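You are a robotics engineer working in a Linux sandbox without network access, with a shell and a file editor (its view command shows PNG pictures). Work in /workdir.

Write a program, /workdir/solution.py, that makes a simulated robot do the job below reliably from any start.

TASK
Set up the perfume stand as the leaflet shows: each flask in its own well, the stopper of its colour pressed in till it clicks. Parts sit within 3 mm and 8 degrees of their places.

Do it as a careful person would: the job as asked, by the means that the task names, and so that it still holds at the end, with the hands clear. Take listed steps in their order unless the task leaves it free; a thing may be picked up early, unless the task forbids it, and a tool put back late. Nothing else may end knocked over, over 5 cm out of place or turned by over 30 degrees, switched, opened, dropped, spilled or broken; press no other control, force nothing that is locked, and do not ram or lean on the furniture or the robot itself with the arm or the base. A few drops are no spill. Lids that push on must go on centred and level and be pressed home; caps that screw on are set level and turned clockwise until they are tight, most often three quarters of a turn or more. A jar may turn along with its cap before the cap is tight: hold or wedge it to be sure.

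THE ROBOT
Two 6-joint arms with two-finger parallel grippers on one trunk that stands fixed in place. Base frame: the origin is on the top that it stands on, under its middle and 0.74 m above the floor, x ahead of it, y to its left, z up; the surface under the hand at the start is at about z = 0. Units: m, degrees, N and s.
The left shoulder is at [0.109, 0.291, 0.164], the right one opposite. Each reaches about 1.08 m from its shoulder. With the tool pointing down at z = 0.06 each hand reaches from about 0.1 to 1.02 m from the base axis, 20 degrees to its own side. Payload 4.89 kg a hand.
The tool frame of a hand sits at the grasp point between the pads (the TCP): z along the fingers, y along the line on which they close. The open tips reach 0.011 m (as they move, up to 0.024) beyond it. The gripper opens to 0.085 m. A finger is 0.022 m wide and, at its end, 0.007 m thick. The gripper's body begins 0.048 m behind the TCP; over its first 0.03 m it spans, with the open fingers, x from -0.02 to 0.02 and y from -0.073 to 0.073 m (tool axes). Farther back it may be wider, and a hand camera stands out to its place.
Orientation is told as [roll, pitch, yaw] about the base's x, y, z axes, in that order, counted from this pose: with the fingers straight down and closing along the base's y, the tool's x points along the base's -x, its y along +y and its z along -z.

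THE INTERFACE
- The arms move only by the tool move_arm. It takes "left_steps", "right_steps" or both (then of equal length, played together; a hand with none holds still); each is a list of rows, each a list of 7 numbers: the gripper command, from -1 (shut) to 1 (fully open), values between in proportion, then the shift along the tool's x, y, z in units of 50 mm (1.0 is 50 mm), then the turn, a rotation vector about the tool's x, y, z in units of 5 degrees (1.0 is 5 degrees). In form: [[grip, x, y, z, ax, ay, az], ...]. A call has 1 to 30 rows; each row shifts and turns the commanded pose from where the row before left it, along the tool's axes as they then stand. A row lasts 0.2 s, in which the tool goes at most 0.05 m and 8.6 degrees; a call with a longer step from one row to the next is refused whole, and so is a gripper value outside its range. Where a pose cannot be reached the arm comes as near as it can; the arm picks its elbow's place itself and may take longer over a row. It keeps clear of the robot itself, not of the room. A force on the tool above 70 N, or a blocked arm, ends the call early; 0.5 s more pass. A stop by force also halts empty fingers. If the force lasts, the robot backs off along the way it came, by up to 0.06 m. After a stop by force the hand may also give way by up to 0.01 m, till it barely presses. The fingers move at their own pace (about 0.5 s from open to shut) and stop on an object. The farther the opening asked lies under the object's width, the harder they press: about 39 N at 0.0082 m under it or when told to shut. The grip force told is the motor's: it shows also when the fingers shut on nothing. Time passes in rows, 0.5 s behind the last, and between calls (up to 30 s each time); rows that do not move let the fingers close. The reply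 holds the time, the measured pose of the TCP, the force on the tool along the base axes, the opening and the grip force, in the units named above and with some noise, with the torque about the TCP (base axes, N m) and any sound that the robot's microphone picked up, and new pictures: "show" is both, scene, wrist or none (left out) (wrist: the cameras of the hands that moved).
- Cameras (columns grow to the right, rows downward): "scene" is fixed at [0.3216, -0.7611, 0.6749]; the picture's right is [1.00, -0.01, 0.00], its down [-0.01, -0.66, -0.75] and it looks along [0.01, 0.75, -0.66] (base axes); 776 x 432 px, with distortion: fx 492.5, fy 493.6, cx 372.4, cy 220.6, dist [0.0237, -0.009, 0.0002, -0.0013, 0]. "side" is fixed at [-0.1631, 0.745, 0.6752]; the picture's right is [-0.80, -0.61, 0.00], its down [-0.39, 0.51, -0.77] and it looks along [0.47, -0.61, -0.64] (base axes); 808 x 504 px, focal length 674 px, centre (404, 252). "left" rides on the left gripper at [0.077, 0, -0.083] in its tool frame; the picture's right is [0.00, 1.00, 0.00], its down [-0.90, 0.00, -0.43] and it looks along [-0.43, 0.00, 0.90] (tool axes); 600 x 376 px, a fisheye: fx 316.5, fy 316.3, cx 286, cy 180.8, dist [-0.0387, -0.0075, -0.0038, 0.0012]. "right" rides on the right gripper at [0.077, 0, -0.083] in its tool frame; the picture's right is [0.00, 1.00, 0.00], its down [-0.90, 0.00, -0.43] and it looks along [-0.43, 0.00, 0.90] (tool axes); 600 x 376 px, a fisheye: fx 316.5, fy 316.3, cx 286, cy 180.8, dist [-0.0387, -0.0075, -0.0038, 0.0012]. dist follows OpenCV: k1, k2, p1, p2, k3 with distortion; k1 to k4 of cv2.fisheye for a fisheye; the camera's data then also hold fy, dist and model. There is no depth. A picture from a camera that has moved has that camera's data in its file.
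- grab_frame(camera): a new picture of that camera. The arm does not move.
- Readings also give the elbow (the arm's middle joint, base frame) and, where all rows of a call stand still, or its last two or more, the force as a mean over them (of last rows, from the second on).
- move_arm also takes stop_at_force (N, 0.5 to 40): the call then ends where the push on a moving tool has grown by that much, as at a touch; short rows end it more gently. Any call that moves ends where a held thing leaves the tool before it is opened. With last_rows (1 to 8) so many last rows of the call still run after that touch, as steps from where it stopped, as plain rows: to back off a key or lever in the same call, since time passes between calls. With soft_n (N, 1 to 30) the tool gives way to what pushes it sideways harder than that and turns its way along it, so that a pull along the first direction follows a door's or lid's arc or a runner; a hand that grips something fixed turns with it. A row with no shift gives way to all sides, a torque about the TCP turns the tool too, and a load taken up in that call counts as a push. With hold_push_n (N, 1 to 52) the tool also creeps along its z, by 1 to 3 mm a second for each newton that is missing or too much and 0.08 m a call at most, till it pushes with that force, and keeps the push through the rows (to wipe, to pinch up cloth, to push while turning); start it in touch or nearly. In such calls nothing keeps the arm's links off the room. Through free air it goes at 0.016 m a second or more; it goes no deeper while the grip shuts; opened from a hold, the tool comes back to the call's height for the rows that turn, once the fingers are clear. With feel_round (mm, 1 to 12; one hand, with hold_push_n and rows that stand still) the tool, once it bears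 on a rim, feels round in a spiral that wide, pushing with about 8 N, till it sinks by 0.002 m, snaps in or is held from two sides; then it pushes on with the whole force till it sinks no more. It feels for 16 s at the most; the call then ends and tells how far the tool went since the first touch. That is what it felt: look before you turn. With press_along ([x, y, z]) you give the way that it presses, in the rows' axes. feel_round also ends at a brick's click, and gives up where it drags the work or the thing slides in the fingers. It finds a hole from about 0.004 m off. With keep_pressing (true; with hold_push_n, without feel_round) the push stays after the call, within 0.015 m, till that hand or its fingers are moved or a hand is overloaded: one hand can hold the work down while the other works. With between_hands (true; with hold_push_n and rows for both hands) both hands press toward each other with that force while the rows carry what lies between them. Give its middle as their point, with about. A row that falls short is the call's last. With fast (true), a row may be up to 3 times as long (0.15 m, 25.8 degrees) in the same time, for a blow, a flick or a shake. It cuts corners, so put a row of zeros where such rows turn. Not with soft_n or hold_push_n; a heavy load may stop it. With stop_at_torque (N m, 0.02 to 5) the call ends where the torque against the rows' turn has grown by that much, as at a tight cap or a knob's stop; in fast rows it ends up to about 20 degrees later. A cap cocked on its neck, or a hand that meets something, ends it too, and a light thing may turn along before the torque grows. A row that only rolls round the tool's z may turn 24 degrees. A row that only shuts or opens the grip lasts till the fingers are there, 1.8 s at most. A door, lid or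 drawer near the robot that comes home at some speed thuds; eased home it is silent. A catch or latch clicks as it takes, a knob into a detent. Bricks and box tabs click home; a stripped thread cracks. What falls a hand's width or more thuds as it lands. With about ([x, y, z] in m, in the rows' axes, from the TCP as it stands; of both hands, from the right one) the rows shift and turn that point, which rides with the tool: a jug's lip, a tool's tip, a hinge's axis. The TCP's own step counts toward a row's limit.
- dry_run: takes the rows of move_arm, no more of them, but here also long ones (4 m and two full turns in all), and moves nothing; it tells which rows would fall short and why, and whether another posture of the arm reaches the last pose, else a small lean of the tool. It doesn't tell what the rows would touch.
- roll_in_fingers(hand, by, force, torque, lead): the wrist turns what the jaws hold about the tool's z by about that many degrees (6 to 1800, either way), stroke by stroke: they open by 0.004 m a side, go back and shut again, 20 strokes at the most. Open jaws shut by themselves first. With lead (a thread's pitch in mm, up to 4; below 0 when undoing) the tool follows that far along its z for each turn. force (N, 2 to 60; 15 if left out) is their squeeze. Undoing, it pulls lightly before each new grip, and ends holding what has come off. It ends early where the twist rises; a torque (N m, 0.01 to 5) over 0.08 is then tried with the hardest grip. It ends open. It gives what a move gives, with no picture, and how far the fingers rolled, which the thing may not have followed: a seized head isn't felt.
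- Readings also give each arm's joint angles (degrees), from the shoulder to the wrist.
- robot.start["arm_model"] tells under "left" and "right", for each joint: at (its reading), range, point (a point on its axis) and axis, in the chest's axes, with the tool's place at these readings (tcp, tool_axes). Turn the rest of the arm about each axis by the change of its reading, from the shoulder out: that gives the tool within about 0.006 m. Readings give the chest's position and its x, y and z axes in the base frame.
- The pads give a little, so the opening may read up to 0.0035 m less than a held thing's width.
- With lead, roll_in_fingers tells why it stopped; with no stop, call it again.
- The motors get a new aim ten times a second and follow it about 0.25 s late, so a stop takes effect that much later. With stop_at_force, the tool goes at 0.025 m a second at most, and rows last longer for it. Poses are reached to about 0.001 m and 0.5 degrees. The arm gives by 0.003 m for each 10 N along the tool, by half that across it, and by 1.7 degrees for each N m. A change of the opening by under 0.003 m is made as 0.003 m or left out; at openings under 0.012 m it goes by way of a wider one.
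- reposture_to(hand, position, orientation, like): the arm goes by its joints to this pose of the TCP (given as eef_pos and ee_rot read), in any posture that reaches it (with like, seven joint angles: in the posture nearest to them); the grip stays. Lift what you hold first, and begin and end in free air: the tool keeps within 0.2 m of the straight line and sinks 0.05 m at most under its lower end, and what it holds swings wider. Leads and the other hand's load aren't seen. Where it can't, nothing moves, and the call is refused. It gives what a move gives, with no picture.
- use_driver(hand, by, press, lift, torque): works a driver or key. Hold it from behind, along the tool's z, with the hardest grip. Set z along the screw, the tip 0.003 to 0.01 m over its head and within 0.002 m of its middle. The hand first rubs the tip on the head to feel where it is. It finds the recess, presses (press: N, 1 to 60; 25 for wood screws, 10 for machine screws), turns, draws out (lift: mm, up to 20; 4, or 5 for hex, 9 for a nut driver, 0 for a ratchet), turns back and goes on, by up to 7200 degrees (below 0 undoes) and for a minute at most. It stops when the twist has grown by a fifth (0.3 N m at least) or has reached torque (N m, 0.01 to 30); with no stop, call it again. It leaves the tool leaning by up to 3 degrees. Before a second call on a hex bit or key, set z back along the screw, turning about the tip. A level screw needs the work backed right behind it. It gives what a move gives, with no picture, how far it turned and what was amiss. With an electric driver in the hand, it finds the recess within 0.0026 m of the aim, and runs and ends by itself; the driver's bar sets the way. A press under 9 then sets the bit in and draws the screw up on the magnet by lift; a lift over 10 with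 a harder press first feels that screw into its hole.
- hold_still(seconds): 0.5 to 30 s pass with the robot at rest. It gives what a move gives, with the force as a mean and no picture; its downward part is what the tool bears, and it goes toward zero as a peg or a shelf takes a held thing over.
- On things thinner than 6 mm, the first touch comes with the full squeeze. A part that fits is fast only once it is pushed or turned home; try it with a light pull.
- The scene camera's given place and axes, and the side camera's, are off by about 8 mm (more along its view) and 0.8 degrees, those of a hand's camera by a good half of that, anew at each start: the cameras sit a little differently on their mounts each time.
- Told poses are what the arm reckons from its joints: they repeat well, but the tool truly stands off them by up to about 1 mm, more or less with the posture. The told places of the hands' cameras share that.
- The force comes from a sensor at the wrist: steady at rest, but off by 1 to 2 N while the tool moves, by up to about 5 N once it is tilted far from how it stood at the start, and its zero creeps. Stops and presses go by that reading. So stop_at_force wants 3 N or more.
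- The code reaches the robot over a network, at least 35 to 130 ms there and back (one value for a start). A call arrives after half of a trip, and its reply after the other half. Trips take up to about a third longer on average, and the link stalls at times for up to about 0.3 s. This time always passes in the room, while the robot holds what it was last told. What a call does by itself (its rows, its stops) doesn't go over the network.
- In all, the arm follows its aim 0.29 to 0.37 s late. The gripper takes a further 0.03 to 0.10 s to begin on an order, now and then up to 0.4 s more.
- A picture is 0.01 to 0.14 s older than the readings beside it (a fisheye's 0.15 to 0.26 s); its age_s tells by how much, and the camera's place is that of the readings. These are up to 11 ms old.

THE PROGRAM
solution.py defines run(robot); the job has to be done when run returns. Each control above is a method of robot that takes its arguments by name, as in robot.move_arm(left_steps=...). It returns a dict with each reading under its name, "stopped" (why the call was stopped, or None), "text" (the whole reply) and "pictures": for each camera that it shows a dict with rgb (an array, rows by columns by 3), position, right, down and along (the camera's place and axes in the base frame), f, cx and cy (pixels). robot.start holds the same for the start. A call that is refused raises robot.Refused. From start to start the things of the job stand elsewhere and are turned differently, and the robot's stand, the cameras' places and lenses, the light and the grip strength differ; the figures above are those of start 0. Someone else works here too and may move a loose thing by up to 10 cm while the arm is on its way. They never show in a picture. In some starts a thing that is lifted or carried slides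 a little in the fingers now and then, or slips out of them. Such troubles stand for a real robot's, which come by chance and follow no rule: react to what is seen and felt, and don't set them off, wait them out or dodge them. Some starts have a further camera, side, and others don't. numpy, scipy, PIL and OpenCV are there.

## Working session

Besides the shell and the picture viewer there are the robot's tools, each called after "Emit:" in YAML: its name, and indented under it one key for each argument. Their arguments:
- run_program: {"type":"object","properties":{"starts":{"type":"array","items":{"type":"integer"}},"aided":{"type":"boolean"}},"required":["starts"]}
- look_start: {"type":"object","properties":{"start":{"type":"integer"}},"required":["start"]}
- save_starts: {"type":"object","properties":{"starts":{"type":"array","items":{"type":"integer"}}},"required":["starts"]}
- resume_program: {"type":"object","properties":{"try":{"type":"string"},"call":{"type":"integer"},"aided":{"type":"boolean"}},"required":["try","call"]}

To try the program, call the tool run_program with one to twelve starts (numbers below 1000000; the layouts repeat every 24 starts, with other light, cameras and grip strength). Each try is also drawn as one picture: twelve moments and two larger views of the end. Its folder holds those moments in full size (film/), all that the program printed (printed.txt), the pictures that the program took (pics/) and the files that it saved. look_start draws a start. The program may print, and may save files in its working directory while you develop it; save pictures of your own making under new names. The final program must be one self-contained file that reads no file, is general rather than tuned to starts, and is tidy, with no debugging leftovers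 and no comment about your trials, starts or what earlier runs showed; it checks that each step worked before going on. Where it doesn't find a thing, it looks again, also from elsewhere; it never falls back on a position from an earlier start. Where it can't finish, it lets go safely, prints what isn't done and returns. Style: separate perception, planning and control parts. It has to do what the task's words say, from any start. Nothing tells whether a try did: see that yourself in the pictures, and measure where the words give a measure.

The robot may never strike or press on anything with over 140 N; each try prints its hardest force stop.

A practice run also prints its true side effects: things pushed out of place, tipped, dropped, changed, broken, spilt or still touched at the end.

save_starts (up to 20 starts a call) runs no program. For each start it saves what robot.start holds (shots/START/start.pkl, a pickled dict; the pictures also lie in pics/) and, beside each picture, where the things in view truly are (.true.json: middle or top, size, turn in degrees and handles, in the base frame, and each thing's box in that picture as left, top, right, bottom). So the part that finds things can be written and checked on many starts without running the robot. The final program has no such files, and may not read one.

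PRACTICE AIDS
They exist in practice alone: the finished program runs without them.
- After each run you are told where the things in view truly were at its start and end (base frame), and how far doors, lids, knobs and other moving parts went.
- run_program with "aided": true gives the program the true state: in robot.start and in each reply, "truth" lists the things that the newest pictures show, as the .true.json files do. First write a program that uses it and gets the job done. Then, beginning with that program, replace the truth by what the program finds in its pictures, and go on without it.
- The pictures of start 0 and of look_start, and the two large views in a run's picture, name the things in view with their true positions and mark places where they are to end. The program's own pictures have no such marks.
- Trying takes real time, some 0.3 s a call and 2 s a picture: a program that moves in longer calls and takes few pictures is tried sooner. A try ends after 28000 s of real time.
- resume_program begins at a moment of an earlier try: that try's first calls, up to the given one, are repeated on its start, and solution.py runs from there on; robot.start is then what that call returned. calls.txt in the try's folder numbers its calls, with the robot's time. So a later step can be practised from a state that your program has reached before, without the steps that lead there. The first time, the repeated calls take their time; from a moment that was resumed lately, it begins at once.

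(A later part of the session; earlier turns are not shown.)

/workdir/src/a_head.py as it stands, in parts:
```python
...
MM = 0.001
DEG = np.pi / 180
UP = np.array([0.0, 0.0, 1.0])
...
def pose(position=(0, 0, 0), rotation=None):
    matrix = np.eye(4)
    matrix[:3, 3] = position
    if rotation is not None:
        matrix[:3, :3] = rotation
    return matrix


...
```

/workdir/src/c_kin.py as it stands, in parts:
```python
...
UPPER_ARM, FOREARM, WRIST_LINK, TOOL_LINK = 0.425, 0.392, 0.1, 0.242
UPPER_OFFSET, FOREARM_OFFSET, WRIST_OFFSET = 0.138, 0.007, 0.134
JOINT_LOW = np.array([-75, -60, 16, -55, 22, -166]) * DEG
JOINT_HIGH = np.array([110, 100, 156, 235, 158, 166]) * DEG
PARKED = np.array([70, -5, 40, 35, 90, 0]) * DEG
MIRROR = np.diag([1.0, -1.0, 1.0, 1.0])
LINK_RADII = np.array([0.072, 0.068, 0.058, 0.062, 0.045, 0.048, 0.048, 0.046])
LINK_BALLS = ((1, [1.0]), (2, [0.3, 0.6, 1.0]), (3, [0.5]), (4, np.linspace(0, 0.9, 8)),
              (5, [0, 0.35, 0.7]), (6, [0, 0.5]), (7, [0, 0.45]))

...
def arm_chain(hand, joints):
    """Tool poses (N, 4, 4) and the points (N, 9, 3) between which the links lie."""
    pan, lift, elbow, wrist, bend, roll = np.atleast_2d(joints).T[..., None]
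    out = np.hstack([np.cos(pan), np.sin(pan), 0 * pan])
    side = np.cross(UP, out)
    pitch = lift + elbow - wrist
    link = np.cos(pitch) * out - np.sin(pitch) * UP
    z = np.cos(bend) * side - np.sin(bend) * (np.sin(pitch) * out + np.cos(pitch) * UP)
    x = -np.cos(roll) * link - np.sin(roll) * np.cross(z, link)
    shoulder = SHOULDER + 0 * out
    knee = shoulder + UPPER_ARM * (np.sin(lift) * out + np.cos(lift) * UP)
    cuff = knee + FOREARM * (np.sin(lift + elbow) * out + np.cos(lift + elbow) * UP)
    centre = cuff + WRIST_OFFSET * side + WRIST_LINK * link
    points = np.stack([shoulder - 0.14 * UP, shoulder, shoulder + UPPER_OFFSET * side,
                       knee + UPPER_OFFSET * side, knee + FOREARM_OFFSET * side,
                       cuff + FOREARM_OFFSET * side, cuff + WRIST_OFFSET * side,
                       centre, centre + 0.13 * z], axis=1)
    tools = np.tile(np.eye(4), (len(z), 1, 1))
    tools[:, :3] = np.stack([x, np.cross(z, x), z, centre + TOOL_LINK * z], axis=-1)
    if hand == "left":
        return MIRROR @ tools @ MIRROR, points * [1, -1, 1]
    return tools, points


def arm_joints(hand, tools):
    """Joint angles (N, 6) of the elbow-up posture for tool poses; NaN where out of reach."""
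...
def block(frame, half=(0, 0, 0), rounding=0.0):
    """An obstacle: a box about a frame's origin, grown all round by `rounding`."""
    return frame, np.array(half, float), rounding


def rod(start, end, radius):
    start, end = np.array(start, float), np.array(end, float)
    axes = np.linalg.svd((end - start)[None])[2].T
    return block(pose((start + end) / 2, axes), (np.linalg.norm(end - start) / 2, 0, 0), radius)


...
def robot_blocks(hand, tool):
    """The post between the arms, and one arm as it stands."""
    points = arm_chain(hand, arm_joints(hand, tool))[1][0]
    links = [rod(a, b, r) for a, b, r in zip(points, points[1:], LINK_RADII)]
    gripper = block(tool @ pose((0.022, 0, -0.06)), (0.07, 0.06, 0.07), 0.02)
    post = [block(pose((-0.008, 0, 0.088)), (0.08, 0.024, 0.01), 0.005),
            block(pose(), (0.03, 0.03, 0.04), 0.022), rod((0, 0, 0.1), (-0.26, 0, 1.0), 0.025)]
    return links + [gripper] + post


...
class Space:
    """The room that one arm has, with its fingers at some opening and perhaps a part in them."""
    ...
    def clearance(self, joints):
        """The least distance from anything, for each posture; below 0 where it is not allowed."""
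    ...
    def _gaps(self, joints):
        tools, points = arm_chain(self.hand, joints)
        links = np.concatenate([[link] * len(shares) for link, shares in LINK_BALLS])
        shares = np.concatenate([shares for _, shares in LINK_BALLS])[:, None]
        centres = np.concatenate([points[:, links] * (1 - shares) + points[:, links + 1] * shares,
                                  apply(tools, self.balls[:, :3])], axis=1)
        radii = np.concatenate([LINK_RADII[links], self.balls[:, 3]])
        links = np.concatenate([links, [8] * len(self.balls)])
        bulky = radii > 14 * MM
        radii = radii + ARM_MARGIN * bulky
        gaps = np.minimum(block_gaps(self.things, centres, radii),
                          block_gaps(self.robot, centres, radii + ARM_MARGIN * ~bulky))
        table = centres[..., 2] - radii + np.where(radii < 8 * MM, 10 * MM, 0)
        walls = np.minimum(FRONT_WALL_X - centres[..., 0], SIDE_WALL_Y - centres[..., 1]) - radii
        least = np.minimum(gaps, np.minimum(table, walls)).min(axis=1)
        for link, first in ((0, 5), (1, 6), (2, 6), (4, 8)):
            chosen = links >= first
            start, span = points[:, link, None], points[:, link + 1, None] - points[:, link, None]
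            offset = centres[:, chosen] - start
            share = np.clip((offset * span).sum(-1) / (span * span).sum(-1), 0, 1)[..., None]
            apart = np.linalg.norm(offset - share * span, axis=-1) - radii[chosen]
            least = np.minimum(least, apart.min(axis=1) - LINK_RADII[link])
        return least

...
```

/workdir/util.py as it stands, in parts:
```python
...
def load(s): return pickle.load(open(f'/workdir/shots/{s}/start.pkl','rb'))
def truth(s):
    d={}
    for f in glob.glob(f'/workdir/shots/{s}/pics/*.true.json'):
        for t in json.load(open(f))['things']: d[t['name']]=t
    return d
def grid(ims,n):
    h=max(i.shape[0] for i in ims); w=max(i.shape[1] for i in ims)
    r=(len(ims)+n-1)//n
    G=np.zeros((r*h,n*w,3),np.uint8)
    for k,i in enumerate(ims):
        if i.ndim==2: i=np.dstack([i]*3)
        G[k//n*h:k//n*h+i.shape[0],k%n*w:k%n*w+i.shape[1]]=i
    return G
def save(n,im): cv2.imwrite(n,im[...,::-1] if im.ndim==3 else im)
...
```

```bash
cd /workdir && cat util.py exp/cam.py exp/t_dry.py exp/ba.py
```

```text
import pickle, json, numpy as np, cv2, glob
def load(s): return pickle.load(open(f'/workdir/shots/{s}/start.pkl','rb'))
def truth(s):
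    d={}
    for f in glob.glob(f'/workdir/shots/{s}/pics/*.true.json'):
        for t in json.load(open(f))['things']: d[t['name']]=t
    return d
def grid(ims,n):
    h=max(i.shape[0] for i in ims); w=max(i.shape[1] for i in ims)
    r=(len(ims)+n-1)//n
    G=np.zeros((r*h,n*w,3),np.uint8)
    for k,i in enumerate(ims):
        if i.ndim==2: i=np.dstack([i]*3)
        G[k//n*h:k//n*h+i.shape[0],k%n*w:k%n*w+i.shape[1]]=i
    return G
def save(n,im): cv2.imwrite(n,im[...,::-1] if im.ndim==3 else im)
def pics(run,cams=('left','right')):
    out=[]
    for f in sorted(glob.glob(f'/workdir/runs/{run}*/pics/*.png'),key=lambda f:(f.split('/')[-3],int(f.split('/')[-1].split('_')[0]))):
        n=f.split('/')[-1][:-4]
        if n.split('_')[1] not in cams: continue
        d=json.load(open(f[:-4]+'.json')); d={k:(np.array(v) if isinstance(v,list) else v) for k,v in d.items()}
        d['rgb']=cv2.imread(f)[...,::-1].copy(); d['name']=n; d['hand']=n.split('_')[1]; out.append(d)
    return out
def lab(im,t):
    im=np.ascontiguousarray(im).copy(); cv2.putText(im,str(t),(3,14),0,0.5,(0,0,0),3); cv2.putText(im,str(t),(3,14),0,0.5,(255,255,0),1); return im
def up(im,k): return cv2.resize(im,None,fx=k,fy=k,interpolation=cv2.INTER_CUBIC)
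import numpy as np, cv2
from scipy.spatial.transform import Rotation as Rot
class Cam:
    def __init__(s,p,corr=np.zeros(6)):
        s.p=p; s.rgb=p['rgb']
        R=np.stack([p['right'],p['down'],p['along']],1); u,_,v=np.linalg.svd(R); s.R0=u@v; s.c0=np.array(p['position'])
        s.f=np.array([p['f'],p['fy']]); s.c=np.array([p['cx'],p['cy']]); s.k=np.array(p['dist']); s.set(corr)
    def set(s,corr):
        s.R=s.R0@Rot.from_rotvec(corr[3:]).as_matrix(); s.pos=s.c0+s.R0@corr[:3]; return s
    def proj(s,X):
        q=(np.asarray(X)-s.pos)@s.R; r=np.hypot(q[...,0],q[...,1])+1e-12; t=np.arctan2(r,q[...,2]); t2=t*t; k=s.k
        td=t*(1+t2*(k[0]+t2*(k[1]+t2*(k[2]+t2*k[3]))))
        return q[...,:2]*(td/r)[...,None]*s.f+s.c
    def ray(s,uv):
        m=(np.asarray(uv,float)-s.c)/s.f; td=np.linalg.norm(m,axis=-1)+1e-12; t=td.copy(); k=s.k
        for _ in range(12):
            t2=t*t; t=td/(1+t2*(k[0]+t2*(k[1]+t2*(k[2]+t2*k[3]))))
        return np.concatenate([m*(np.sin(t)/td)[...,None],np.cos(t)[...,None]],-1)@s.R.T
    def onz(s,uv,z):
        d=s.ray(uv); return s.pos+d*((z-s.pos[2])/d[...,2])[...,None]
    def sample(s,X):
        uv=s.proj(X).astype(np.float32); return cv2.remap(s.rgb,uv[...,0],uv[...,1],cv2.INTER_CUBIC)
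    def plane(s,o,a,b,na,nb,res):
        A,Bb=np.meshgrid((np.arange(na)-(na-1)/2)*res,(np.arange(nb)-(nb-1)/2)*res)
        return s.sample(np.array(o)+A[...,None]*np.array(a)+Bb[...,None]*np.array(b))
def run(robot):
    import pickle
    rng=np.random.default_rng(0)
    arms={h:Arm(robot,h) for h in HANDS}; sc=Scene()
    for a in arms.values(): a.line(shifted(a.aim,UP*(0.38-a.aim[2,3])),0.04)
    def space(h,things=None): return Space(h,arms[HANDS[h=='left']].aim,scene_blocks(sc) if things is None else things,0.035)
    for h,a in arms.items():
        a.grip(0.035)
        a.follow(space(h).route(a.aim,arm_chain(h,PARKED)[0][0],rng)); print(a.reply[h+'_joint angles'],gap_between(a.tool,a.aim))
    robot.grab_frame(camera='scene');robot.grab_frame(camera='side')
    a=arms['right']; a.follow(space('right').route(a.aim,pose((.35,-.15,.3),TOOL_DOWN),rng))
    sp=space('right',[block(pose((5,5,5)))]); out=[]
    T=np.array([pose((rng.uniform(0.02,.45),rng.uniform(-.6,.55),rng.uniform(.03,.25)),turn('z',rng.uniform(-4,4))@turn('y',rng.choice([0,1,1])*rng.uniform(-1.3,1.3))@TOOL_DOWN) for i in range(9000)])
    Q=arm_joints('right',T); c=sp.clearance(Q); ok=np.where((joint_slack(Q)>0)&(c>-0.025)&(c<0.02)&(arm_chain('right',Q)[1][:,:,1].max(1)<0.58))[0][:500]
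    for i in ok:
        try: path=sp.route(a.aim,T[i],rng)
        except Setback: continue
        path=path[::-1][::max(3,len(path)//20+1)][::-1]; rows=[]; last=a.aim
        for t in path:
            s,r=step_between(last,t); last=t; rows.append([-0.18]+np.r_[s/ROW_SHIFT,r/ROW_TURN].tolist())
        try: txt=robot.dry_run(right_steps=rows)['text']
        except robot.Refused as e: txt='refused '+str(e)
        out.append((T[i],Q[i],c[i],len(rows),txt))
    pickle.dump(out,open('dry.pkl','wb')); print(len(ok),len(out))
import sys; sys.path[:0]=['/workdir','/workdir/exp']
from util import *; from cam import *
from scipy.optimize import least_squares
P=[p for p in pics('003') if p['hand']=='left' and p['name'] not in('000_left','013_left')]
C=[Cam(p) for p in P]
corr=np.zeros(6)
# patch matching on table & stand top
def patches(corr):
    obs=[]
    for c in C: c.set(corr)
    pts=[(x,y,0) for x in np.arange(0.0,0.5,0.03) for y in np.arange(-0.3,0.6,0.03) if not(0.2<x<0.39 and y<0.2) and min(np.hypot(x-a,y-b) for a,b in[(.281,.25),(.4,.282),(.428,.461),(.206,0),(.4,.03),(.213,-.193),(.19,-.275)])>0.08]
    pts+=[(0.268,0.02+y,0.036) for y in np.arange(-0.125,0.126,0.0125)]
    for X in pts:
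        X=np.array(X); ims=[]
        for i,c in enumerate(C):
            uv=c.proj(X); d=X-c.pos
            if 50<uv[0]<540 and 35<uv[1]<225 and -d[2]/np.linalg.norm(d)>0.6:
                im=c.plane(X,[0,1,0],[1,0,0],80,44 if X[2] else 80,0.0005).astype(np.float32)
                g=np.log(im+10); g=g[...,0]-g[...,2]; g-=cv2.GaussianBlur(g,(0,0),10)
                ims.append((i,g))
        for a in range(len(ims)):
            for b in range(a):
                r=cv2.matchTemplate(ims[a][1],ims[b][1][8:-8,8:-8],cv2.TM_CCOEFF_NORMED)
                r=cv2.resize(r,None,fx=8,fy=8,interpolation=cv2.INTER_CUBIC)
                _,m,_,l=cv2.minMaxLoc(r)
                if m>0.85 and 4<min(l) and max(l)<130:
                    d=((np.array(l)+.5)/8-.5-8)*0.0005
                    obs.append((ims[a][0],C[ims[a][0]].proj(X+[d[1],d[0],0]),ims[b][0],C[ims[b][0]].proj(X),X[2]))
    return obs
for it in range(3):
    obs=patches(corr)
    I=np.array([[o[0],o[2]] for o in obs]); U=np.array([[o[1],o[3]] for o in obs]); Z=np.array([[o[4]]*2 for o in obs])
    def res(x):
        G=np.zeros(I.shape+(3,))
        for i,c in enumerate(C):
            c.set(x[:6]); m=I==i; G[m]=c.onz(U[m],Z[m]+x[6])
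        return (G[:,0]-G[:,1])[:,:2].ravel()*1000
    r=least_squares(res,np.r_[corr,0],loss='cauchy',f_scale=0.5,x_scale=0.001); corr=r.x[:6]
    print(len(obs),r.x[:3]*1000,np.degrees(r.x[3:6]),r.x[6]*1000,np.median(abs(res(np.zeros(7)))),np.median(abs(r.fun)))
np.save('exp/corr5left.npy',corr)
ims=[]
for c in C[1:4]:
    im=c.set(corr).plane([0.3,0.02,0.036+r.x[6]],[0,-1,0],[-1,0,0],1601,551,0.0002)
    im[25::50,::4]=0; im[::4,0::50]=0; im[275]=0; im[:,800]=0
    ims.append(im)
save('v/a.png',grid(ims,1))
```

```bash
cd /workdir && cat > exp/dry_an.py <<'E'
import sys,glob,pickle; sys.path[:0]=['/workdir']
exec(open('src/a_head.py').read()); exec(open('src/c_kin.py').read())
D=pickle.load(open(glob.glob('runs/008*/**/dry.pkl',recursive=True)[0],'rb'))
np.set_printoptions(precision=3,suppress=True,linewidth=200)
for T,q,c,n,t in sorted(D,key=lambda d:-d[2]):
    if 'every row' not in t and c>0: print(np.round(c*1000),T[:3,3],np.round(q/DEG),n,t[:230].replace('\n',' '))
E
python exp/dry_an.py; python - <<'E'
import sys; sys.path[:0]=['/workdir']
from util import *
s=load(0); import pprint; pprint.pprint(s['arm_model']['right'])
E
```

```text
20.0 [0.213 0.451 0.109] [  71.   64.   26.   90.   90. -123.] 15 right hand would fall short: row 15 (row 15: the arm would meet the robot's body; short by 0.02 m and 4.0 degrees; no clear posture reaches the last pose from here; it does with the tool turned by [15.0, 4.0, 0.0] degrees about th
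17.0 [0.267 0.433 0.179] [ 74.  61.  26.  90. 112.  80.] 19 right hand would fall short: row 19 (row 19: the arm would meet the robot's body; short by 0.028 m and 1.0 degrees; no clear posture reaches the last pose from here; it does with the tool turned by [11.0, 9.0, 4.0] degrees about t
15.0 [ 0.123 -0.218  0.106] [  3.   4. 139.  72.  75.   5.] 10 right hand would fall short: row 10 (row 10: the arm would meet the robot's body; short by 0.009 m and 3.0 degrees; no clear posture reaches the last pose from here; it does with the tool turned by [-4.0, 1.0, 14.0] degrees about 
15.0 [ 0.129 -0.245  0.209] [ 11. -52. 136.  72.  84.  24.] 7 right hand would fall short: row 7 (row 7: the arm would meet the robot's body; short by 0.008 m and 1.0 degrees; no clear posture reaches the last pose from here; it does with the tool turned by [-14.0, 3.0, 4.0] degrees about th
15.0 [0.372 0.545 0.194] [  72.   74.   17.  134.  122. -151.] 17 right hand would fall short: row 17 (row 17: the arm would meet the robot's body; short by 0.05 m and 11.0 degrees; no clear posture reaches the last pose from here; it does with the tool turned by [16.0, 9.0, 24.0] degrees about 
14.0 [ 0.145 -0.224  0.121] [ -0.  -7. 139.  71.  75.   8.] 9 right hand would fall short: row 9 (row 9: the arm would meet the robot's body; short by 0.01 m and 3.0 degrees; no clear posture reaches the last pose from here; it does with the tool turned by [-7.0, 2.0, 13.0] degrees about the
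13.0 [0.277 0.486 0.091] [  74.   64.   36.  117.  111. -130.] 16 right hand would fall short: row 16 (row 16: the arm would meet the robot's body; short by 0.049 m and 10.0 degrees; no clear posture reaches the last pose from here; it does with the tool turned by [13.0, 5.0, 7.0] degrees about 
12.0 [0.024 0.25  0.247] [76. 57. 21. 32. 75. 14.] 16 right hand would fall short: row 16 (row 16: the arm would meet the robot's body; short by 0.022 m and 2.0 degrees; no clear posture reaches the last pose from here; it does with the tool turned by [6.0, 8.0, -11.0] degrees about 
12.0 [0.372 0.302 0.158] [ 73.  50.  71. 134. 156.  76.] 15 right hand would fall short: row 15 (row 15: the arm would meet the robot's body; short by 0.019 m and 3.0 degrees; no clear posture reaches the last pose from here; it does with the tool turned by [-2.0, 11.0, -10.0] degrees abou
12.0 [ 0.153 -0.222  0.13 ] [ -2.  -3. 137.  68.  74.   7.] 10 right hand would fall short: row 10 (row 10: the arm would meet the robot's body; short by 0.01 m and 3.0 degrees; no clear posture reaches the last pose from here; it does with the tool turned by [-5.0, 2.0, 14.0] degrees about t
11.0 [0.31  0.42  0.198] [  77.   55.   60.  155.  142. -137.] 17 right hand would fall short: row 17 (row 17: the arm would meet the robot's body; short by 0.018 m and 4.0 degrees; no clear posture reaches the last pose from here; it does with the tool turned by [7.0, 2.0, 13.0] degrees about t
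11.0 [0.34  0.429 0.233] [  75.   58.   59.  180.  141. -159.] 18 right hand would fall short: row 18 (row 18: the arm would meet the robot's body; short by 0.026 m and 6.0 degrees; no clear posture reaches the last pose from here; it does with the tool turned by [4.0, 2.0, 14.0] degrees about t
9.0 [0.42  0.399 0.23 ] [  72.   62.   41.  131.  157. -120.] 20 right hand would fall short: row 20 (row 20: the arm would meet the robot's body; short by 0.023 m and 5.0 degrees; no clear posture reaches the last pose from here; it does with the tool turned by [5.0, -1.0, 14.0] degrees about 
9.0 [ 0.115 -0.242  0.202] [  14.  -48.  136.   70.   84. -162.] 18 right hand would fall short: row 18 (row 18: the arm would meet the robot's body; short by 0.014 m and 10.0 degrees; no clear posture reaches the last pose from here; it does with the tool turned by [-1.0, -15.0, 0.0] degrees abou
9.0 [0.432 0.284 0.056] [  69.   61.   70.  148.  157. -109.] 20 right hand would fall short: row 20 (row 20: the arm would meet the robot's body; short by 0.022 m and 6.0 degrees; no clear posture reaches the last pose from here; it does with the tool turned by [5.0, -1.0, 14.0] degrees about 
9.0 [0.31  0.332 0.097] [ 73.  66.  29.  70. 131. -55.] 18 right hand would fall short: row 18 (row 18: the arm would meet the robot's body; short by 0.044 m and 9.0 degrees; no clear posture reaches the last pose from here; it does with the tool turned by [12.0, 3.0, 8.0] degrees about t
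8.0 [0.275 0.427 0.035] [ 73.  73.  20.  87. 112. -74.] 16 right hand would fall short: row 15, 16 (row 15: the arm would meet the robot's body; short by 0.005 m and 1.0 degrees; no clear posture reaches the last pose from here; it does with the tool turned by [14.0, 4.0, 4.0] degrees abo
8.0 [ 0.236 -0.498  0.19 ] [-68. -56. 142.  85.  90. -43.] 16 right hand would fall short: row 15, 16 (row 15: the arm would meet the robot's body; short by 0.028 m and 0.0 degrees; no clear posture reaches the last pose from here; it does with the tool turned by [-5.0, 14.0, 0.0] degrees ab
7.0 [ 0.109 -0.185  0.183] [  4. -21. 138.  58.  66.  14.] 9 right hand would fall short: row 9 (row 9: the arm would meet the robot's body; short by 0.006 m and 2.0 degrees; no clear posture reaches the last pose from here; it does with the tool turned by [-7.0, 3.0, 13.0] degrees about th
6.0 [ 0.169 -0.401  0.193] [-13. -47. 139.  73. 112. -47.] 10 right hand would fall short: row 10 (row 10: the arm would meet the robot's body; short by 0.009 m and 2.0 degrees; no clear posture reaches the last pose from here; it does with the tool turned by [-21.0, -16.0, 14.0] degrees abo
5.0 [0.206 0.447 0.069] [  72.   63.   33.   96.   90. -112.] 16 right hand would fall short: row 16 (row 16: the arm would meet the robot's body; short by 0.022 m and 4.0 degrees; no clear posture reaches the last pose from here; it does with the tool turned by [15.0, 1.0, 0.0] degrees about t
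5.0 [0.173 0.388 0.07 ] [  58.   62.   46.   71.   34. -133.] 20 right hand would fall short: row 20 (row 20: the arm would meet the robot's body; short by 0.011 m and 2.0 degrees; no clear posture reaches the last pose from here)
4.0 [0.344 0.237 0.083] [ 73.  49.  78. 115. 155. -77.] 20 right hand would fall short: row 20 (row 20: the arm would meet the other arm; short by 0.026 m and 2.0 degrees; no clear posture reaches the last pose from here; it does with the tool turned by [6.0, -2.0, 14.0] degrees about the
4.0 [ 0.149 -0.458  0.089] [-51. -19. 148.  85. 111. -21.] 15 right hand would fall short: row 15 (row 15: the arm would meet the robot's body; short by 0.019 m and 4.0 degrees; no clear posture reaches the last pose from here)
3.0 [ 0.344 -0.533  0.221] [-72. -59. 147. 107.  65. 128.] 17 right hand would fall short: row 15, 16, 17 (row 15: the arm would meet the robot's body; short by 0.016 m and 9.0 degrees; no clear posture reaches the last pose from here; it does with the tool turned by [12.0, -4.0, 8.0] degree
3.0 [0.297 0.243 0.229] [ 75.  65.  18.  25. 142. 153.] 15 right hand would fall short: row 15 (row 15: the arm would meet the robot's body; short by 0.044 m and 8.0 degrees; no clear posture reaches the last pose from here; it does with the tool turned by [10.0, 4.0, 10.0] degrees about 
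3.0 [ 0.06  -0.322  0.207] [ 99. -42. 140.  69. 128. -47.] 16 right hand would fall short: row 16 (row 16: the arm would meet the robot's body; short by 0.011 m and 8.0 degrees; no clear posture reaches the last pose from here)
2.0 [ 0.264 -0.384  0.195] [-56. -46. 137.  68.  77.  28.] 11 right hand would fall short: row 11 (row 11: the arm would meet the robot's body; short by 0.012 m and 7.0 degrees; no clear posture reaches the last pose from here; it does with the tool turned by [-1.0, 13.0, 7.0] degrees about 
2.0 [0.077 0.315 0.209] [  78.   34.   65.   99.   89. -117.] 19 right hand would fall short: row 19 (row 19: the arm would meet the other arm; short by 0.01 m and 3.0 degrees; no clear posture reaches the last pose from here)
1.0 [ 0.245 -0.401  0.204] [-40. -58. 140.  82.  90.  94.] 14 right hand would fall short: row 14 (row 14: the arm would meet the robot's body; short by 0.006 m and 3.0 degrees; no clear posture reaches the last pose from here; it does with the tool turned by [10.0, 11.0, 0.0] degrees about 
1.0 [ 0.038 -0.194  0.115] [ 43. -59. 154.  98.  79. -75.] 12 right hand would fall short: row 12 (row 12: the arm would meet the robot's body; short by 0.014 m and 5.0 degrees; no clear posture reaches the last pose from here; it does with the tool turned by [-4.0, -14.0, -2.0] degrees abou
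1.0 [0.073 0.287 0.162] [ 78.  31.  77. 108.  90. 157.] 17 right hand would fall short: row 17 (row 17: the arm would meet the other arm; short by 0.006 m and 1.0 degrees; no clear posture reaches the last pose from here; it does with the tool turned by [8.0, 12.0, 0.0] degrees about the 
1.0 [ 0.05  -0.233  0.113] [  47.  -58.  153.   95.   90. -136.] 18 right hand would fall short: row 18 (row 18: the arm would meet the robot's body; short by 0.01 m and 5.0 degrees; no clear posture reaches the last pose from here; it does with the tool turned by [1.0, -15.0, 0.0] degrees about t
1.0 [ 0.327 -0.348  0.167] [ -61.  -51.  147.   71.   56. -130.] 11 right hand would fall short: row 11 (row 11: the arm would meet the robot's body; short by 0.004 m and 2.0 degrees; no clear posture reaches the last pose from here; it does with the tool turned by [-13.0, 7.0, 0.0] degrees about 
0.0 [0.119 0.168 0.069] [ 88.  40.  85.  93. 135. -49.] 16 right hand would fall short: row 16 (row 16: the arm would meet the other arm; short by 0.027 m and 7.0 degrees; no clear posture reaches the last pose from here; it does with the tool turned by [8.0, -5.0, 12.0] degrees about the
{'at': [22.14, 13.54, 0.0, 82.1, 95.71, 89.94, 22.16],
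 'axis': [[0.0, 0.0, 1.0],
          [-0.3769, 0.9262, 0.0],
          [0.0, 0.0, 0.0],
          [-0.3769, 0.9262, 0.0],
          [0.3769, -0.9262, 0.0],
          [-0.9262, -0.3769, -0.0012],
          [0.0007, 0.0015, -1.0]],
 'point': [[0.06, -0.42, 0.0],
           [0.008, -0.2922, 0.0],
           [0.008, -0.2922, 0.0],
           [0.1495, -0.376, 0.4132],
           [0.5109, -0.229, 0.3747],
           [0.463, -0.1113, 0.3747],
           [0.5557, -0.0735, 0.2748]],
 'range': [[-170.0, 170.0],
           [-95.0, 112.0],
           [0.0, 0.0],
           [2.0, 164.0],
           [-66.0, 273.0],
           [-170.0, 170.0],
           [-175.0, 175.0]],
 'slides': [False, False, False, False, False, False, False],
 'tcp': [0.5558, -0.0733, 0.1328],
 'tool_axes': [[-1.0, 0.0002, -0.0007],
               [0.0002, 1.0, 0.0015],
               [0.0007, 0.0015, -1.0]]}
```

```bash
cd /workdir && ls runs/008*/ runs/008*/pics runs/008*/film; python - <<'E'
import sys; sys.path[:0]=['/workdir']
from util import *
fs=sorted(glob.glob('runs/008*/pics/*s[ci]*.png'))
ims=[cv2.imread(f)[...,::-1] for f in fs]
save('v/a.png',grid(ims,2))
E
```

```text
runs/008_start14/:
calls.txt
dry.pkl
film
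film.png
pics
printed.txt
solution.py

runs/008_start14/film:
00_0s.png
01_14s.png
02_14s.png
03_24s.png
04_30s.png
05_40s.png
06_45s.png
07_55s.png
08_60s.png
09_70s.png
10_75s.png
11_85s.png

runs/008_start14/pics:
000_left.json
000_left.png
000_right.json
000_right.png
000_scene.json
000_scene.png
000_side.json
000_side.png
009_scene.json
009_scene.png
010_side.json
010_side.png
```

View /workdir/v/a.png

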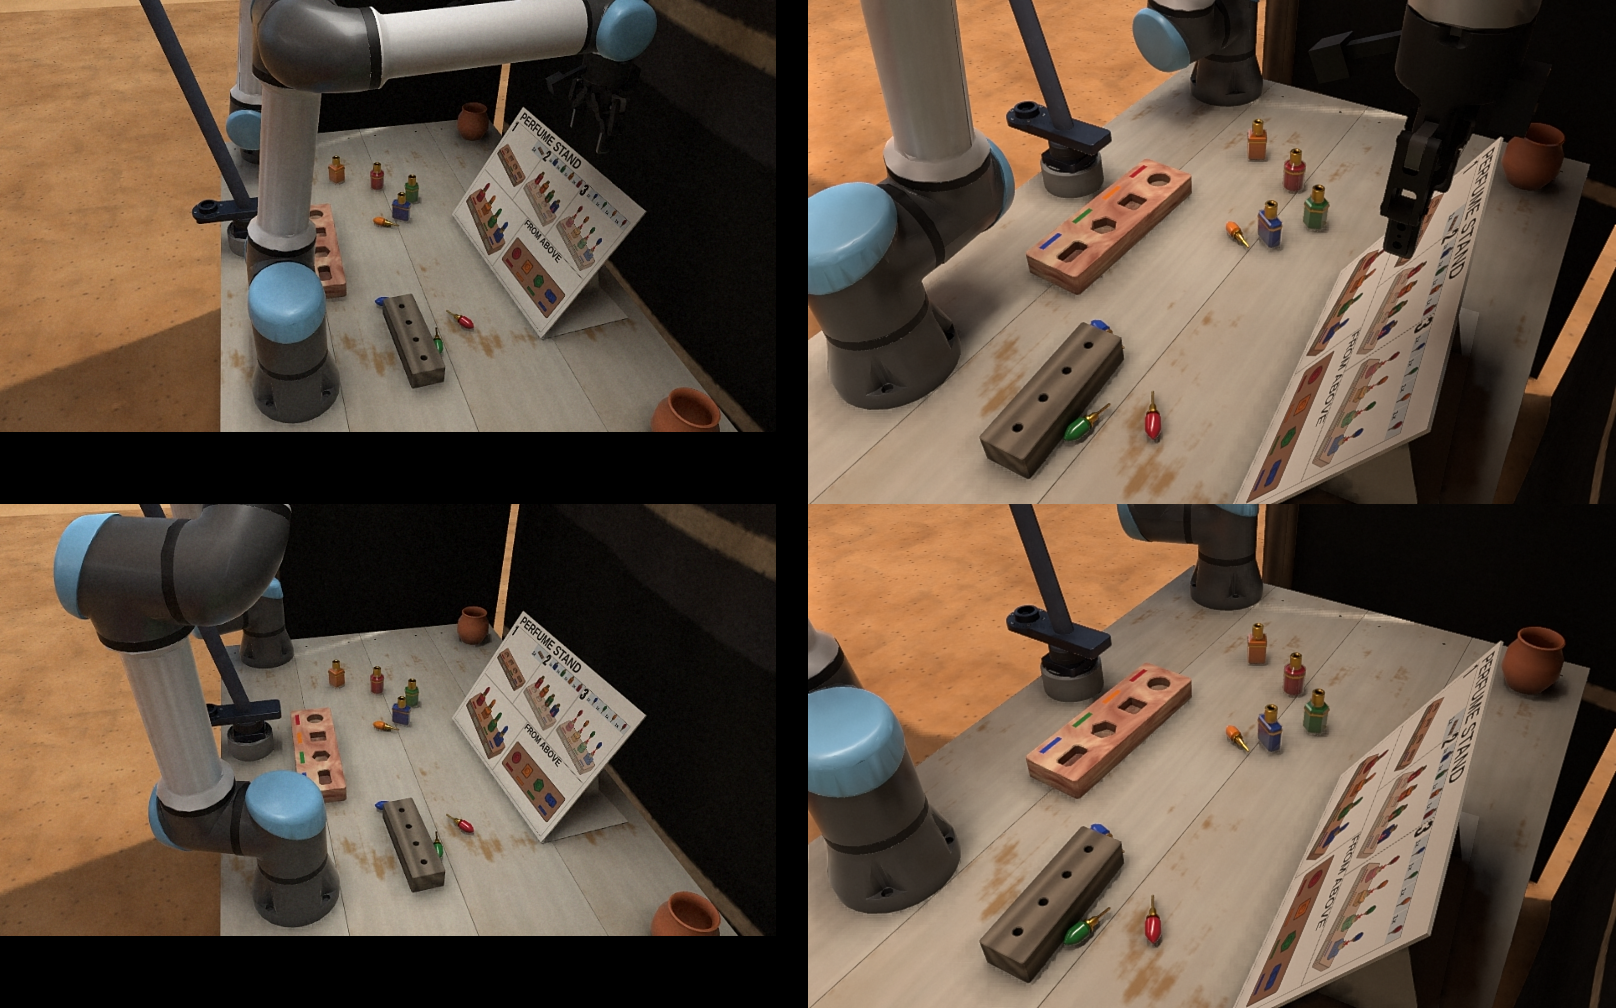

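```bash
cd /workdir && python - <<'E'
s=open('src/c_kin.py').read()
s=s.replace('''UPPER_OFFSET, FOREARM_OFFSET, WRIST_OFFSET = 0.138, 0.007, 0.134
''','''UPPER_OFFSET, HOUSING_OFFSET, FOREARM_OFFSET, WRIST_OFFSET = 0.138, 0.165, 0.007, 0.134
''')
s=s.replace('''LINK_RADII = np.array([0.072, 0.068, 0.058, 0.062, 0.045, 0.048, 0.048, 0.046])
LINK_BALLS = ((1, [1.0]), (2, [0.3, 0.6, 1.0]), (3, [0.5]), (4, np.linspace(0, 0.9, 8)),
              (5, [0, 0.35, 0.7]), (6, [0, 0.5]), (7, [0, 0.45]))''','''LINK_RADII = np.array([0.074, 0.07, 0.06, 0.062, 0.045, 0.048, 0.048, 0.046])
LINK_BALLS = ((1, [1.0]), (2, [0.3, 0.6, 1.0]), (3, [0, 0.5]), (4, np.linspace(0, 0.9, 8)),
              (5, [0, 0.35, 0.7]), (6, [-0.2, 0.15, 0.5]), (7, [-0.2, 0.1, 0.45]))''')
s=s.replace('''"""Tool poses (N, 4, 4) and the points (N, 9, 3) between which the links lie."""''','''"""Tool poses (N, 4, 4) and the two ends of each link (N, 8, 2, 3)."""''')
s=s.replace('''    points = np.stack([shoulder - 0.14 * UP, shoulder, shoulder + UPPER_OFFSET * side,
                       knee + UPPER_OFFSET * side, knee + FOREARM_OFFSET * side,
                       cuff + FOREARM_OFFSET * side, cuff + WRIST_OFFSET * side,
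                       centre, centre + 0.13 * z], axis=1)
''','''    links = np.array([(shoulder - 0.14 * UP, shoulder),
                      (shoulder, shoulder + HOUSING_OFFSET * side),
                      (shoulder + UPPER_OFFSET * side, knee + UPPER_OFFSET * side),
                      (knee + HOUSING_OFFSET * side, knee + FOREARM_OFFSET * side),
                      (knee + FOREARM_OFFSET * side, cuff + FOREARM_OFFSET * side),
                      (cuff + FOREARM_OFFSET * side, cuff + WRIST_OFFSET * side),
                      (cuff + WRIST_OFFSET * side, centre),
                      (centre, centre + 0.13 * z)]).transpose(2, 0, 1, 3)
''')
s=s.replace('''        return MIRROR @ tools @ MIRROR, points * [1, -1, 1]
    return tools, points
''','''        return MIRROR @ tools @ MIRROR, links * [1, -1, 1]
    return tools, links
''')
s=s.replace('''    points = arm_chain(hand, arm_joints(hand, tool))[1][0]
    links = [rod(a, b, r) for a, b, r in zip(points, points[1:], LINK_RADII)]
''','''    ends = arm_chain(hand, arm_joints(hand, tool))[1][0]
    links = [rod(a, b, radius + 5 * MM) for (a, b), radius in zip(ends, LINK_RADII)]
''')
s=s.replace('''        tools, points = arm_chain(self.hand, joints)''','''        tools, ends = arm_chain(self.hand, joints)''')
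s=s.replace('''points[:, links] * (1 - shares) + points[:, links + 1] * shares,''','''ends[:, links, 0] * (1 - shares) + ends[:, links, 1] * shares,''')
s=s.replace('''            start, span = points[:, link, None], points[:, link + 1, None] - points[:, link, None]''','''            start, span = ends[:, link, :1], ends[:, link, 1:] - ends[:, link, :1]''')
open('src/c_kin.py','w').write(s)
E
cat > exp/dry_an.py <<'E'
import sys,glob,pickle; sys.path[:0]=['/workdir']
exec(open('src/a_head.py').read()); exec(open('src/c_kin.py').read())
D=pickle.load(open(glob.glob('runs/008*/**/dry.pkl',recursive=True)[0],'rb'))
np.set_printoptions(precision=3,suppress=True,linewidth=200)
sp=Space('right',arm_chain('left',PARKED)[0][0],[block(pose((5,5,5)))],0.035)
C=sp.clearance(np.array([d[1] for d in D])); F=np.array(['every row' not in d[4] for d in D])
for lo in range(-20,25,5): m=(C>=lo*MM)&(C<(lo+5)*MM); print(lo,F[m].sum(),m.sum())
for c,(T,q,_,n,t) in sorted(zip(C,D),key=lambda d:-d[0]):
    if 'every row' not in t and c>-0.002: print(np.round(c*1000),T[:3,3],np.round(q/DEG),n,t[30:130].replace('\n',' '))
E
python exp/dry_an.py; python - <<'E'
import sys; sys.path[:0]=['/workdir']
from util import *
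import pprint
pprint.pprint(truth(0),width=200,compact=True)
for s in range(24):
    st=load(s); print(s,st['left_eef_pos'],st['right_eef_pos'],st['left_ee_rot'],st['right_ee_rot'])
E
```

```text
-20 35 55
-15 18 42
-10 8 38
-5 9 44
0 6 54
5 4 47
10 2 52
15 0 86
20 0 0
14.0 [ 0.236 -0.498  0.19 ] [-68. -56. 142.  85.  90. -43.] 16 ow 15, 16 (row 15: the arm would meet the robot's body; short by 0.028 m and 0.0 degrees; no clear p
13.0 [ 0.129 -0.245  0.209] [ 11. -52. 136.  72.  84.  24.] 7 ow 7 (row 7: the arm would meet the robot's body; short by 0.008 m and 1.0 degrees; no clear posture
9.0 [0.432 0.284 0.056] [  69.   61.   70.  148.  157. -109.] 20 ow 20 (row 20: the arm would meet the robot's body; short by 0.022 m and 6.0 degrees; no clear postu
8.0 [0.372 0.302 0.158] [ 73.  50.  71. 134. 156.  76.] 15 ow 15 (row 15: the arm would meet the robot's body; short by 0.019 m and 3.0 degrees; no clear postu
7.0 [ 0.115 -0.242  0.202] [  14.  -48.  136.   70.   84. -162.] 18 ow 18 (row 18: the arm would meet the robot's body; short by 0.014 m and 10.0 degrees; no clear post
5.0 [0.173 0.388 0.07 ] [  58.   62.   46.   71.   34. -133.] 20 ow 20 (row 20: the arm would meet the robot's body; short by 0.011 m and 2.0 degrees; no clear postu
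4.0 [ 0.169 -0.401  0.193] [-13. -47. 139.  73. 112. -47.] 10 ow 10 (row 10: the arm would meet the robot's body; short by 0.009 m and 2.0 degrees; no clear postu
3.0 [ 0.123 -0.218  0.106] [  3.   4. 139.  72.  75.   5.] 10 ow 10 (row 10: the arm would meet the robot's body; short by 0.009 m and 3.0 degrees; no clear postu
3.0 [ 0.344 -0.533  0.221] [-72. -59. 147. 107.  65. 128.] 17 ow 15, 16, 17 (row 15: the arm would meet the robot's body; short by 0.016 m and 9.0 degrees; no cle
2.0 [ 0.145 -0.224  0.121] [ -0.  -7. 139.  71.  75.   8.] 9 ow 9 (row 9: the arm would meet the robot's body; short by 0.01 m and 3.0 degrees; no clear posture 
2.0 [ 0.149 -0.458  0.089] [-51. -19. 148.  85. 111. -21.] 15 ow 15 (row 15: the arm would meet the robot's body; short by 0.019 m and 4.0 degrees; no clear postu
1.0 [ 0.06  -0.322  0.207] [ 99. -42. 140.  69. 128. -47.] 16 ow 16 (row 16: the arm would meet the robot's body; short by 0.011 m and 8.0 degrees; no clear postu
-0.0 [ 0.041 -0.161  0.074] [104.  16. 130.  90. 138. 154.] 16 ow 10 (row 10: the arm would meet the robot's body; short by 0.017 m and 4.0 degrees; another postur
-1.0 [0.213 0.451 0.109] [  71.   64.   26.   90.   90. -123.] 15 ow 15 (row 15: the arm would meet the robot's body; short by 0.02 m and 4.0 degrees; no clear postur
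-1.0 [ 0.05  -0.233  0.113] [  47.  -58.  153.   95.   90. -136.] 18 ow 18 (row 18: the arm would meet the robot's body; short by 0.01 m and 5.0 degrees; no clear postur
{'blue flask': {'box': [133, -75, 191, -21], 'centre': [0.302, 0.313, 0.035], 'foot_top_z': [0.0, 0.07], 'name': 'blue flask', 'size': [0.044, 0.023, 0.07], 'tilt': 0, 'yaw': -178.0},
 'blue stopper': {'box': [-25, 70, -2, 114], 'centre': [0.425, -0.095, 0.01], 'foot_top_z': [0.0, 0.019], 'name': 'blue stopper', 'size': [0.019, 0.019, 0.066], 'tilt': 90, 'yaw': 15.0},
 'clay pot': {'box': [360, 159, 437, 244], 'centre': [0.61, 0.59, 0.046], 'foot_top_z': [0.0, 0.091], 'name': 'clay pot', 'size': [0.092, 0.09, 0.091], 'tilt': 0, 'yaw': -90.0},
 'green flask': {'box': [278, -151, 316, -112], 'centre': [0.19, 0.46, 0.035], 'foot_top_z': [0.0, 0.07], 'name': 'green flask', 'size': [0.034, 0.039, 0.07], 'tilt': 0, 'yaw': -76.0},
 'green stopper': {'centre': [0.214, -0.374, 0.01], 'foot_top_z': [0.0, 0.019], 'name': 'green stopper', 'size': [0.019, 0.019, 0.066], 'tilt': 90, 'yaw': -36.0},
 'leaflet': {'box': [-45, 76, 161, 353], 'centre': [0.558, 0.027, 0.133], 'foot_top_z': [0.0, 0.265], 'name': 'leaflet', 'size': [0.42, 0.193, 0.265], 'tilt': 0, 'yaw': -91.0},
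 'orange flask': {'box': [-26, 36, 20, 82], 'centre': [0.375, -0.016, 0.035], 'foot_top_z': [0.0, 0.07], 'name': 'orange flask', 'size': [0.033, 0.033, 0.07], 'tilt': 0, 'yaw': -93.0},
 'orange stopper': {'box': [16, -2, 41, 39], 'centre': [0.329, 0.055, 0.01], 'foot_top_z': [0.0, 0.019], 'name': 'orange stopper', 'size': [0.019, 0.019, 0.066], 'tilt': 90, 'yaw': -42.0},
 'red flask': {'box': [187, -118, 241, -72], 'centre': [0.246, 0.369, 0.035], 'foot_top_z': [0.0, 0.07], 'name': 'red flask', 'size': [0.036, 0.036, 0.07], 'tilt': 0, 'yaw': 27.0},
 'red stopper': {'box': [-25, 7, -4, 45], 'centre': [0.294, -0.092, 0.01], 'foot_top_z': [0.0, 0.019], 'name': 'red stopper', 'size': [0.019, 0.019, 0.066], 'tilt': 90, 'yaw': 135.0},
 'sandstone stand': {'box': [1, -134, 153, 20], 'centre': [0.15, 0.177, 0.018], 'foot_top_z': [0.0, 0.036], 'name': 'sandstone stand', 'size': [0.29, 0.095, 0.036], 'tilt': 0, 'yaw': -12.0},
 'stopper rack': {'centre': [0.25, -0.23, 0.02], 'foot_top_z': [0.0, 0.04], 'name': 'stopper rack', 'size': [0.19, 0.06, 0.04], 'tilt': 0, 'yaw': -90.0}}
0 [0.5029, 0.4446, 0.2994] [0.5557, -0.0731, 0.2967] [0.0, 0.1, 0.0] [0.1, 0.0, 0.0]
1 [0.5881, 0.3138, 0.2921] [0.5835, -0.207, 0.2719] [0.0, 0.0, 0.0] [0.0, 0.1, 0.0]
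2 [0.525, 0.1989, 0.255] [0.4937, -0.2663, 0.351] [0.0, 0.0, 0.0] [0.0, 0.0, 0.0]
3 [0.5588, 0.2132, 0.3201] [0.5218, -0.2062, 0.2942] [0.0, 0.0, 0.0] [0.0, 0.0, 0.0]
4 [0.5918, 0.3178, 0.3408] [0.5497, -0.1114, 0.2501] [0.0, 0.0, 0.0] [0.0, 0.0, 0.0]
5 [0.502, 0.2502, 0.3155] [0.5491, -0.1141, 0.3329] [0.0, 0.1, 0.0] [0.1, 0.0, 0.0]
6 [0.5711, 0.3193, 0.3309] [0.5265, -0.1925, 0.3318] [0.0, -0.1, 0.1] [-0.1, 0.0, 0.1]
7 [0.5156, 0.3604, 0.3489] [0.5421, -0.1449, 0.3367] [-0.1, -0.1, 0.1] [0.0, 0.0, 0.0]
8 [0.6134, 0.2884, 0.3156] [0.5369, -0.1629, 0.2981] [0.0, 0.0, 0.1] [0.0, 0.0, 0.0]
9 [0.5427, 0.1428, 0.2788] [0.5746, -0.3401, 0.3468] [0.0, -0.1, 0.1] [0.0, 0.0, 0.0]
10 [0.5408, 0.1485, 0.3376] [0.6242, -0.4046, 0.2682] [0.0, 0.0, 0.1] [0.0, 0.0, 0.0]
11 [0.4541, 0.4586, 0.3311] [0.4745, 0.0184, 0.3274] [0.0, 0.0, 0.0] [0.0, 0.0, 0.0]
12 [0.5419, 0.1459, 0.3071] [0.5434, -0.2811, 0.2907] [0.0, 0.0, 0.0] [0.0, 0.0, 0.0]
13 [0.5347, 0.1699, 0.3001] [0.6047, -0.3303, 0.2896] [0.0, 0.0, 0.1] [-0.1, 0.0, 0.1]
14 [0.5856, 0.1814, 0.3431] [0.6103, -0.2724, 0.3555] [0.0, 0.0, 0.0] [0.0, 0.0, 0.0]
15 [0.4993, 0.2562, 0.3258] [0.5364, -0.1665, 0.2727] [0.0, 0.0, 0.0] [0.1, 0.0, -0.1]
16 [0.561, -0.0086, 0.3287] [0.4103, -0.5089, 0.2909] [0.0, 0.0, 0.1] [-0.1, -0.2, 0.0]
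17 [0.5479, 0.32, 0.3013] [0.5314, -0.1803, 0.289] [0.0, 0.0, 0.0] [0.0, -0.1, 0.0]
18 [0.5584, 0.0493, 0.3483] [0.4641, -0.3146, 0.3587] [0.0, 0.0, 0.0] [-0.1, -0.1, 0.1]
19 [0.483, 0.2856, 0.3238] [0.6102, -0.1568, 0.2595] [0.0, 0.0, 0.0] [0.0, 0.0, -0.1]
20 [0.5227, 0.2036, 0.3245] [0.6651, -0.335, 0.3069] [0.0, 0.0, -0.1] [0.0, 0.0, 0.0]
21 [0.6047, 0.2305, 0.3164] [0.5371, -0.163, 0.3497] [0.0, 0.0, 0.0] [0.0, 0.0, 0.0]
22 [0.4746, -0.0041, 0.2698] [0.3944, -0.4681, 0.3163] [0.0, 0.0, 0.1] [0.0, 0.1, 0.1]
23 [0.5337, 0.1726, 0.3296] [0.519, -0.2136, 0.2854] [0.0, 0.0, 0.0] [0.0, 0.0, 0.0]
```

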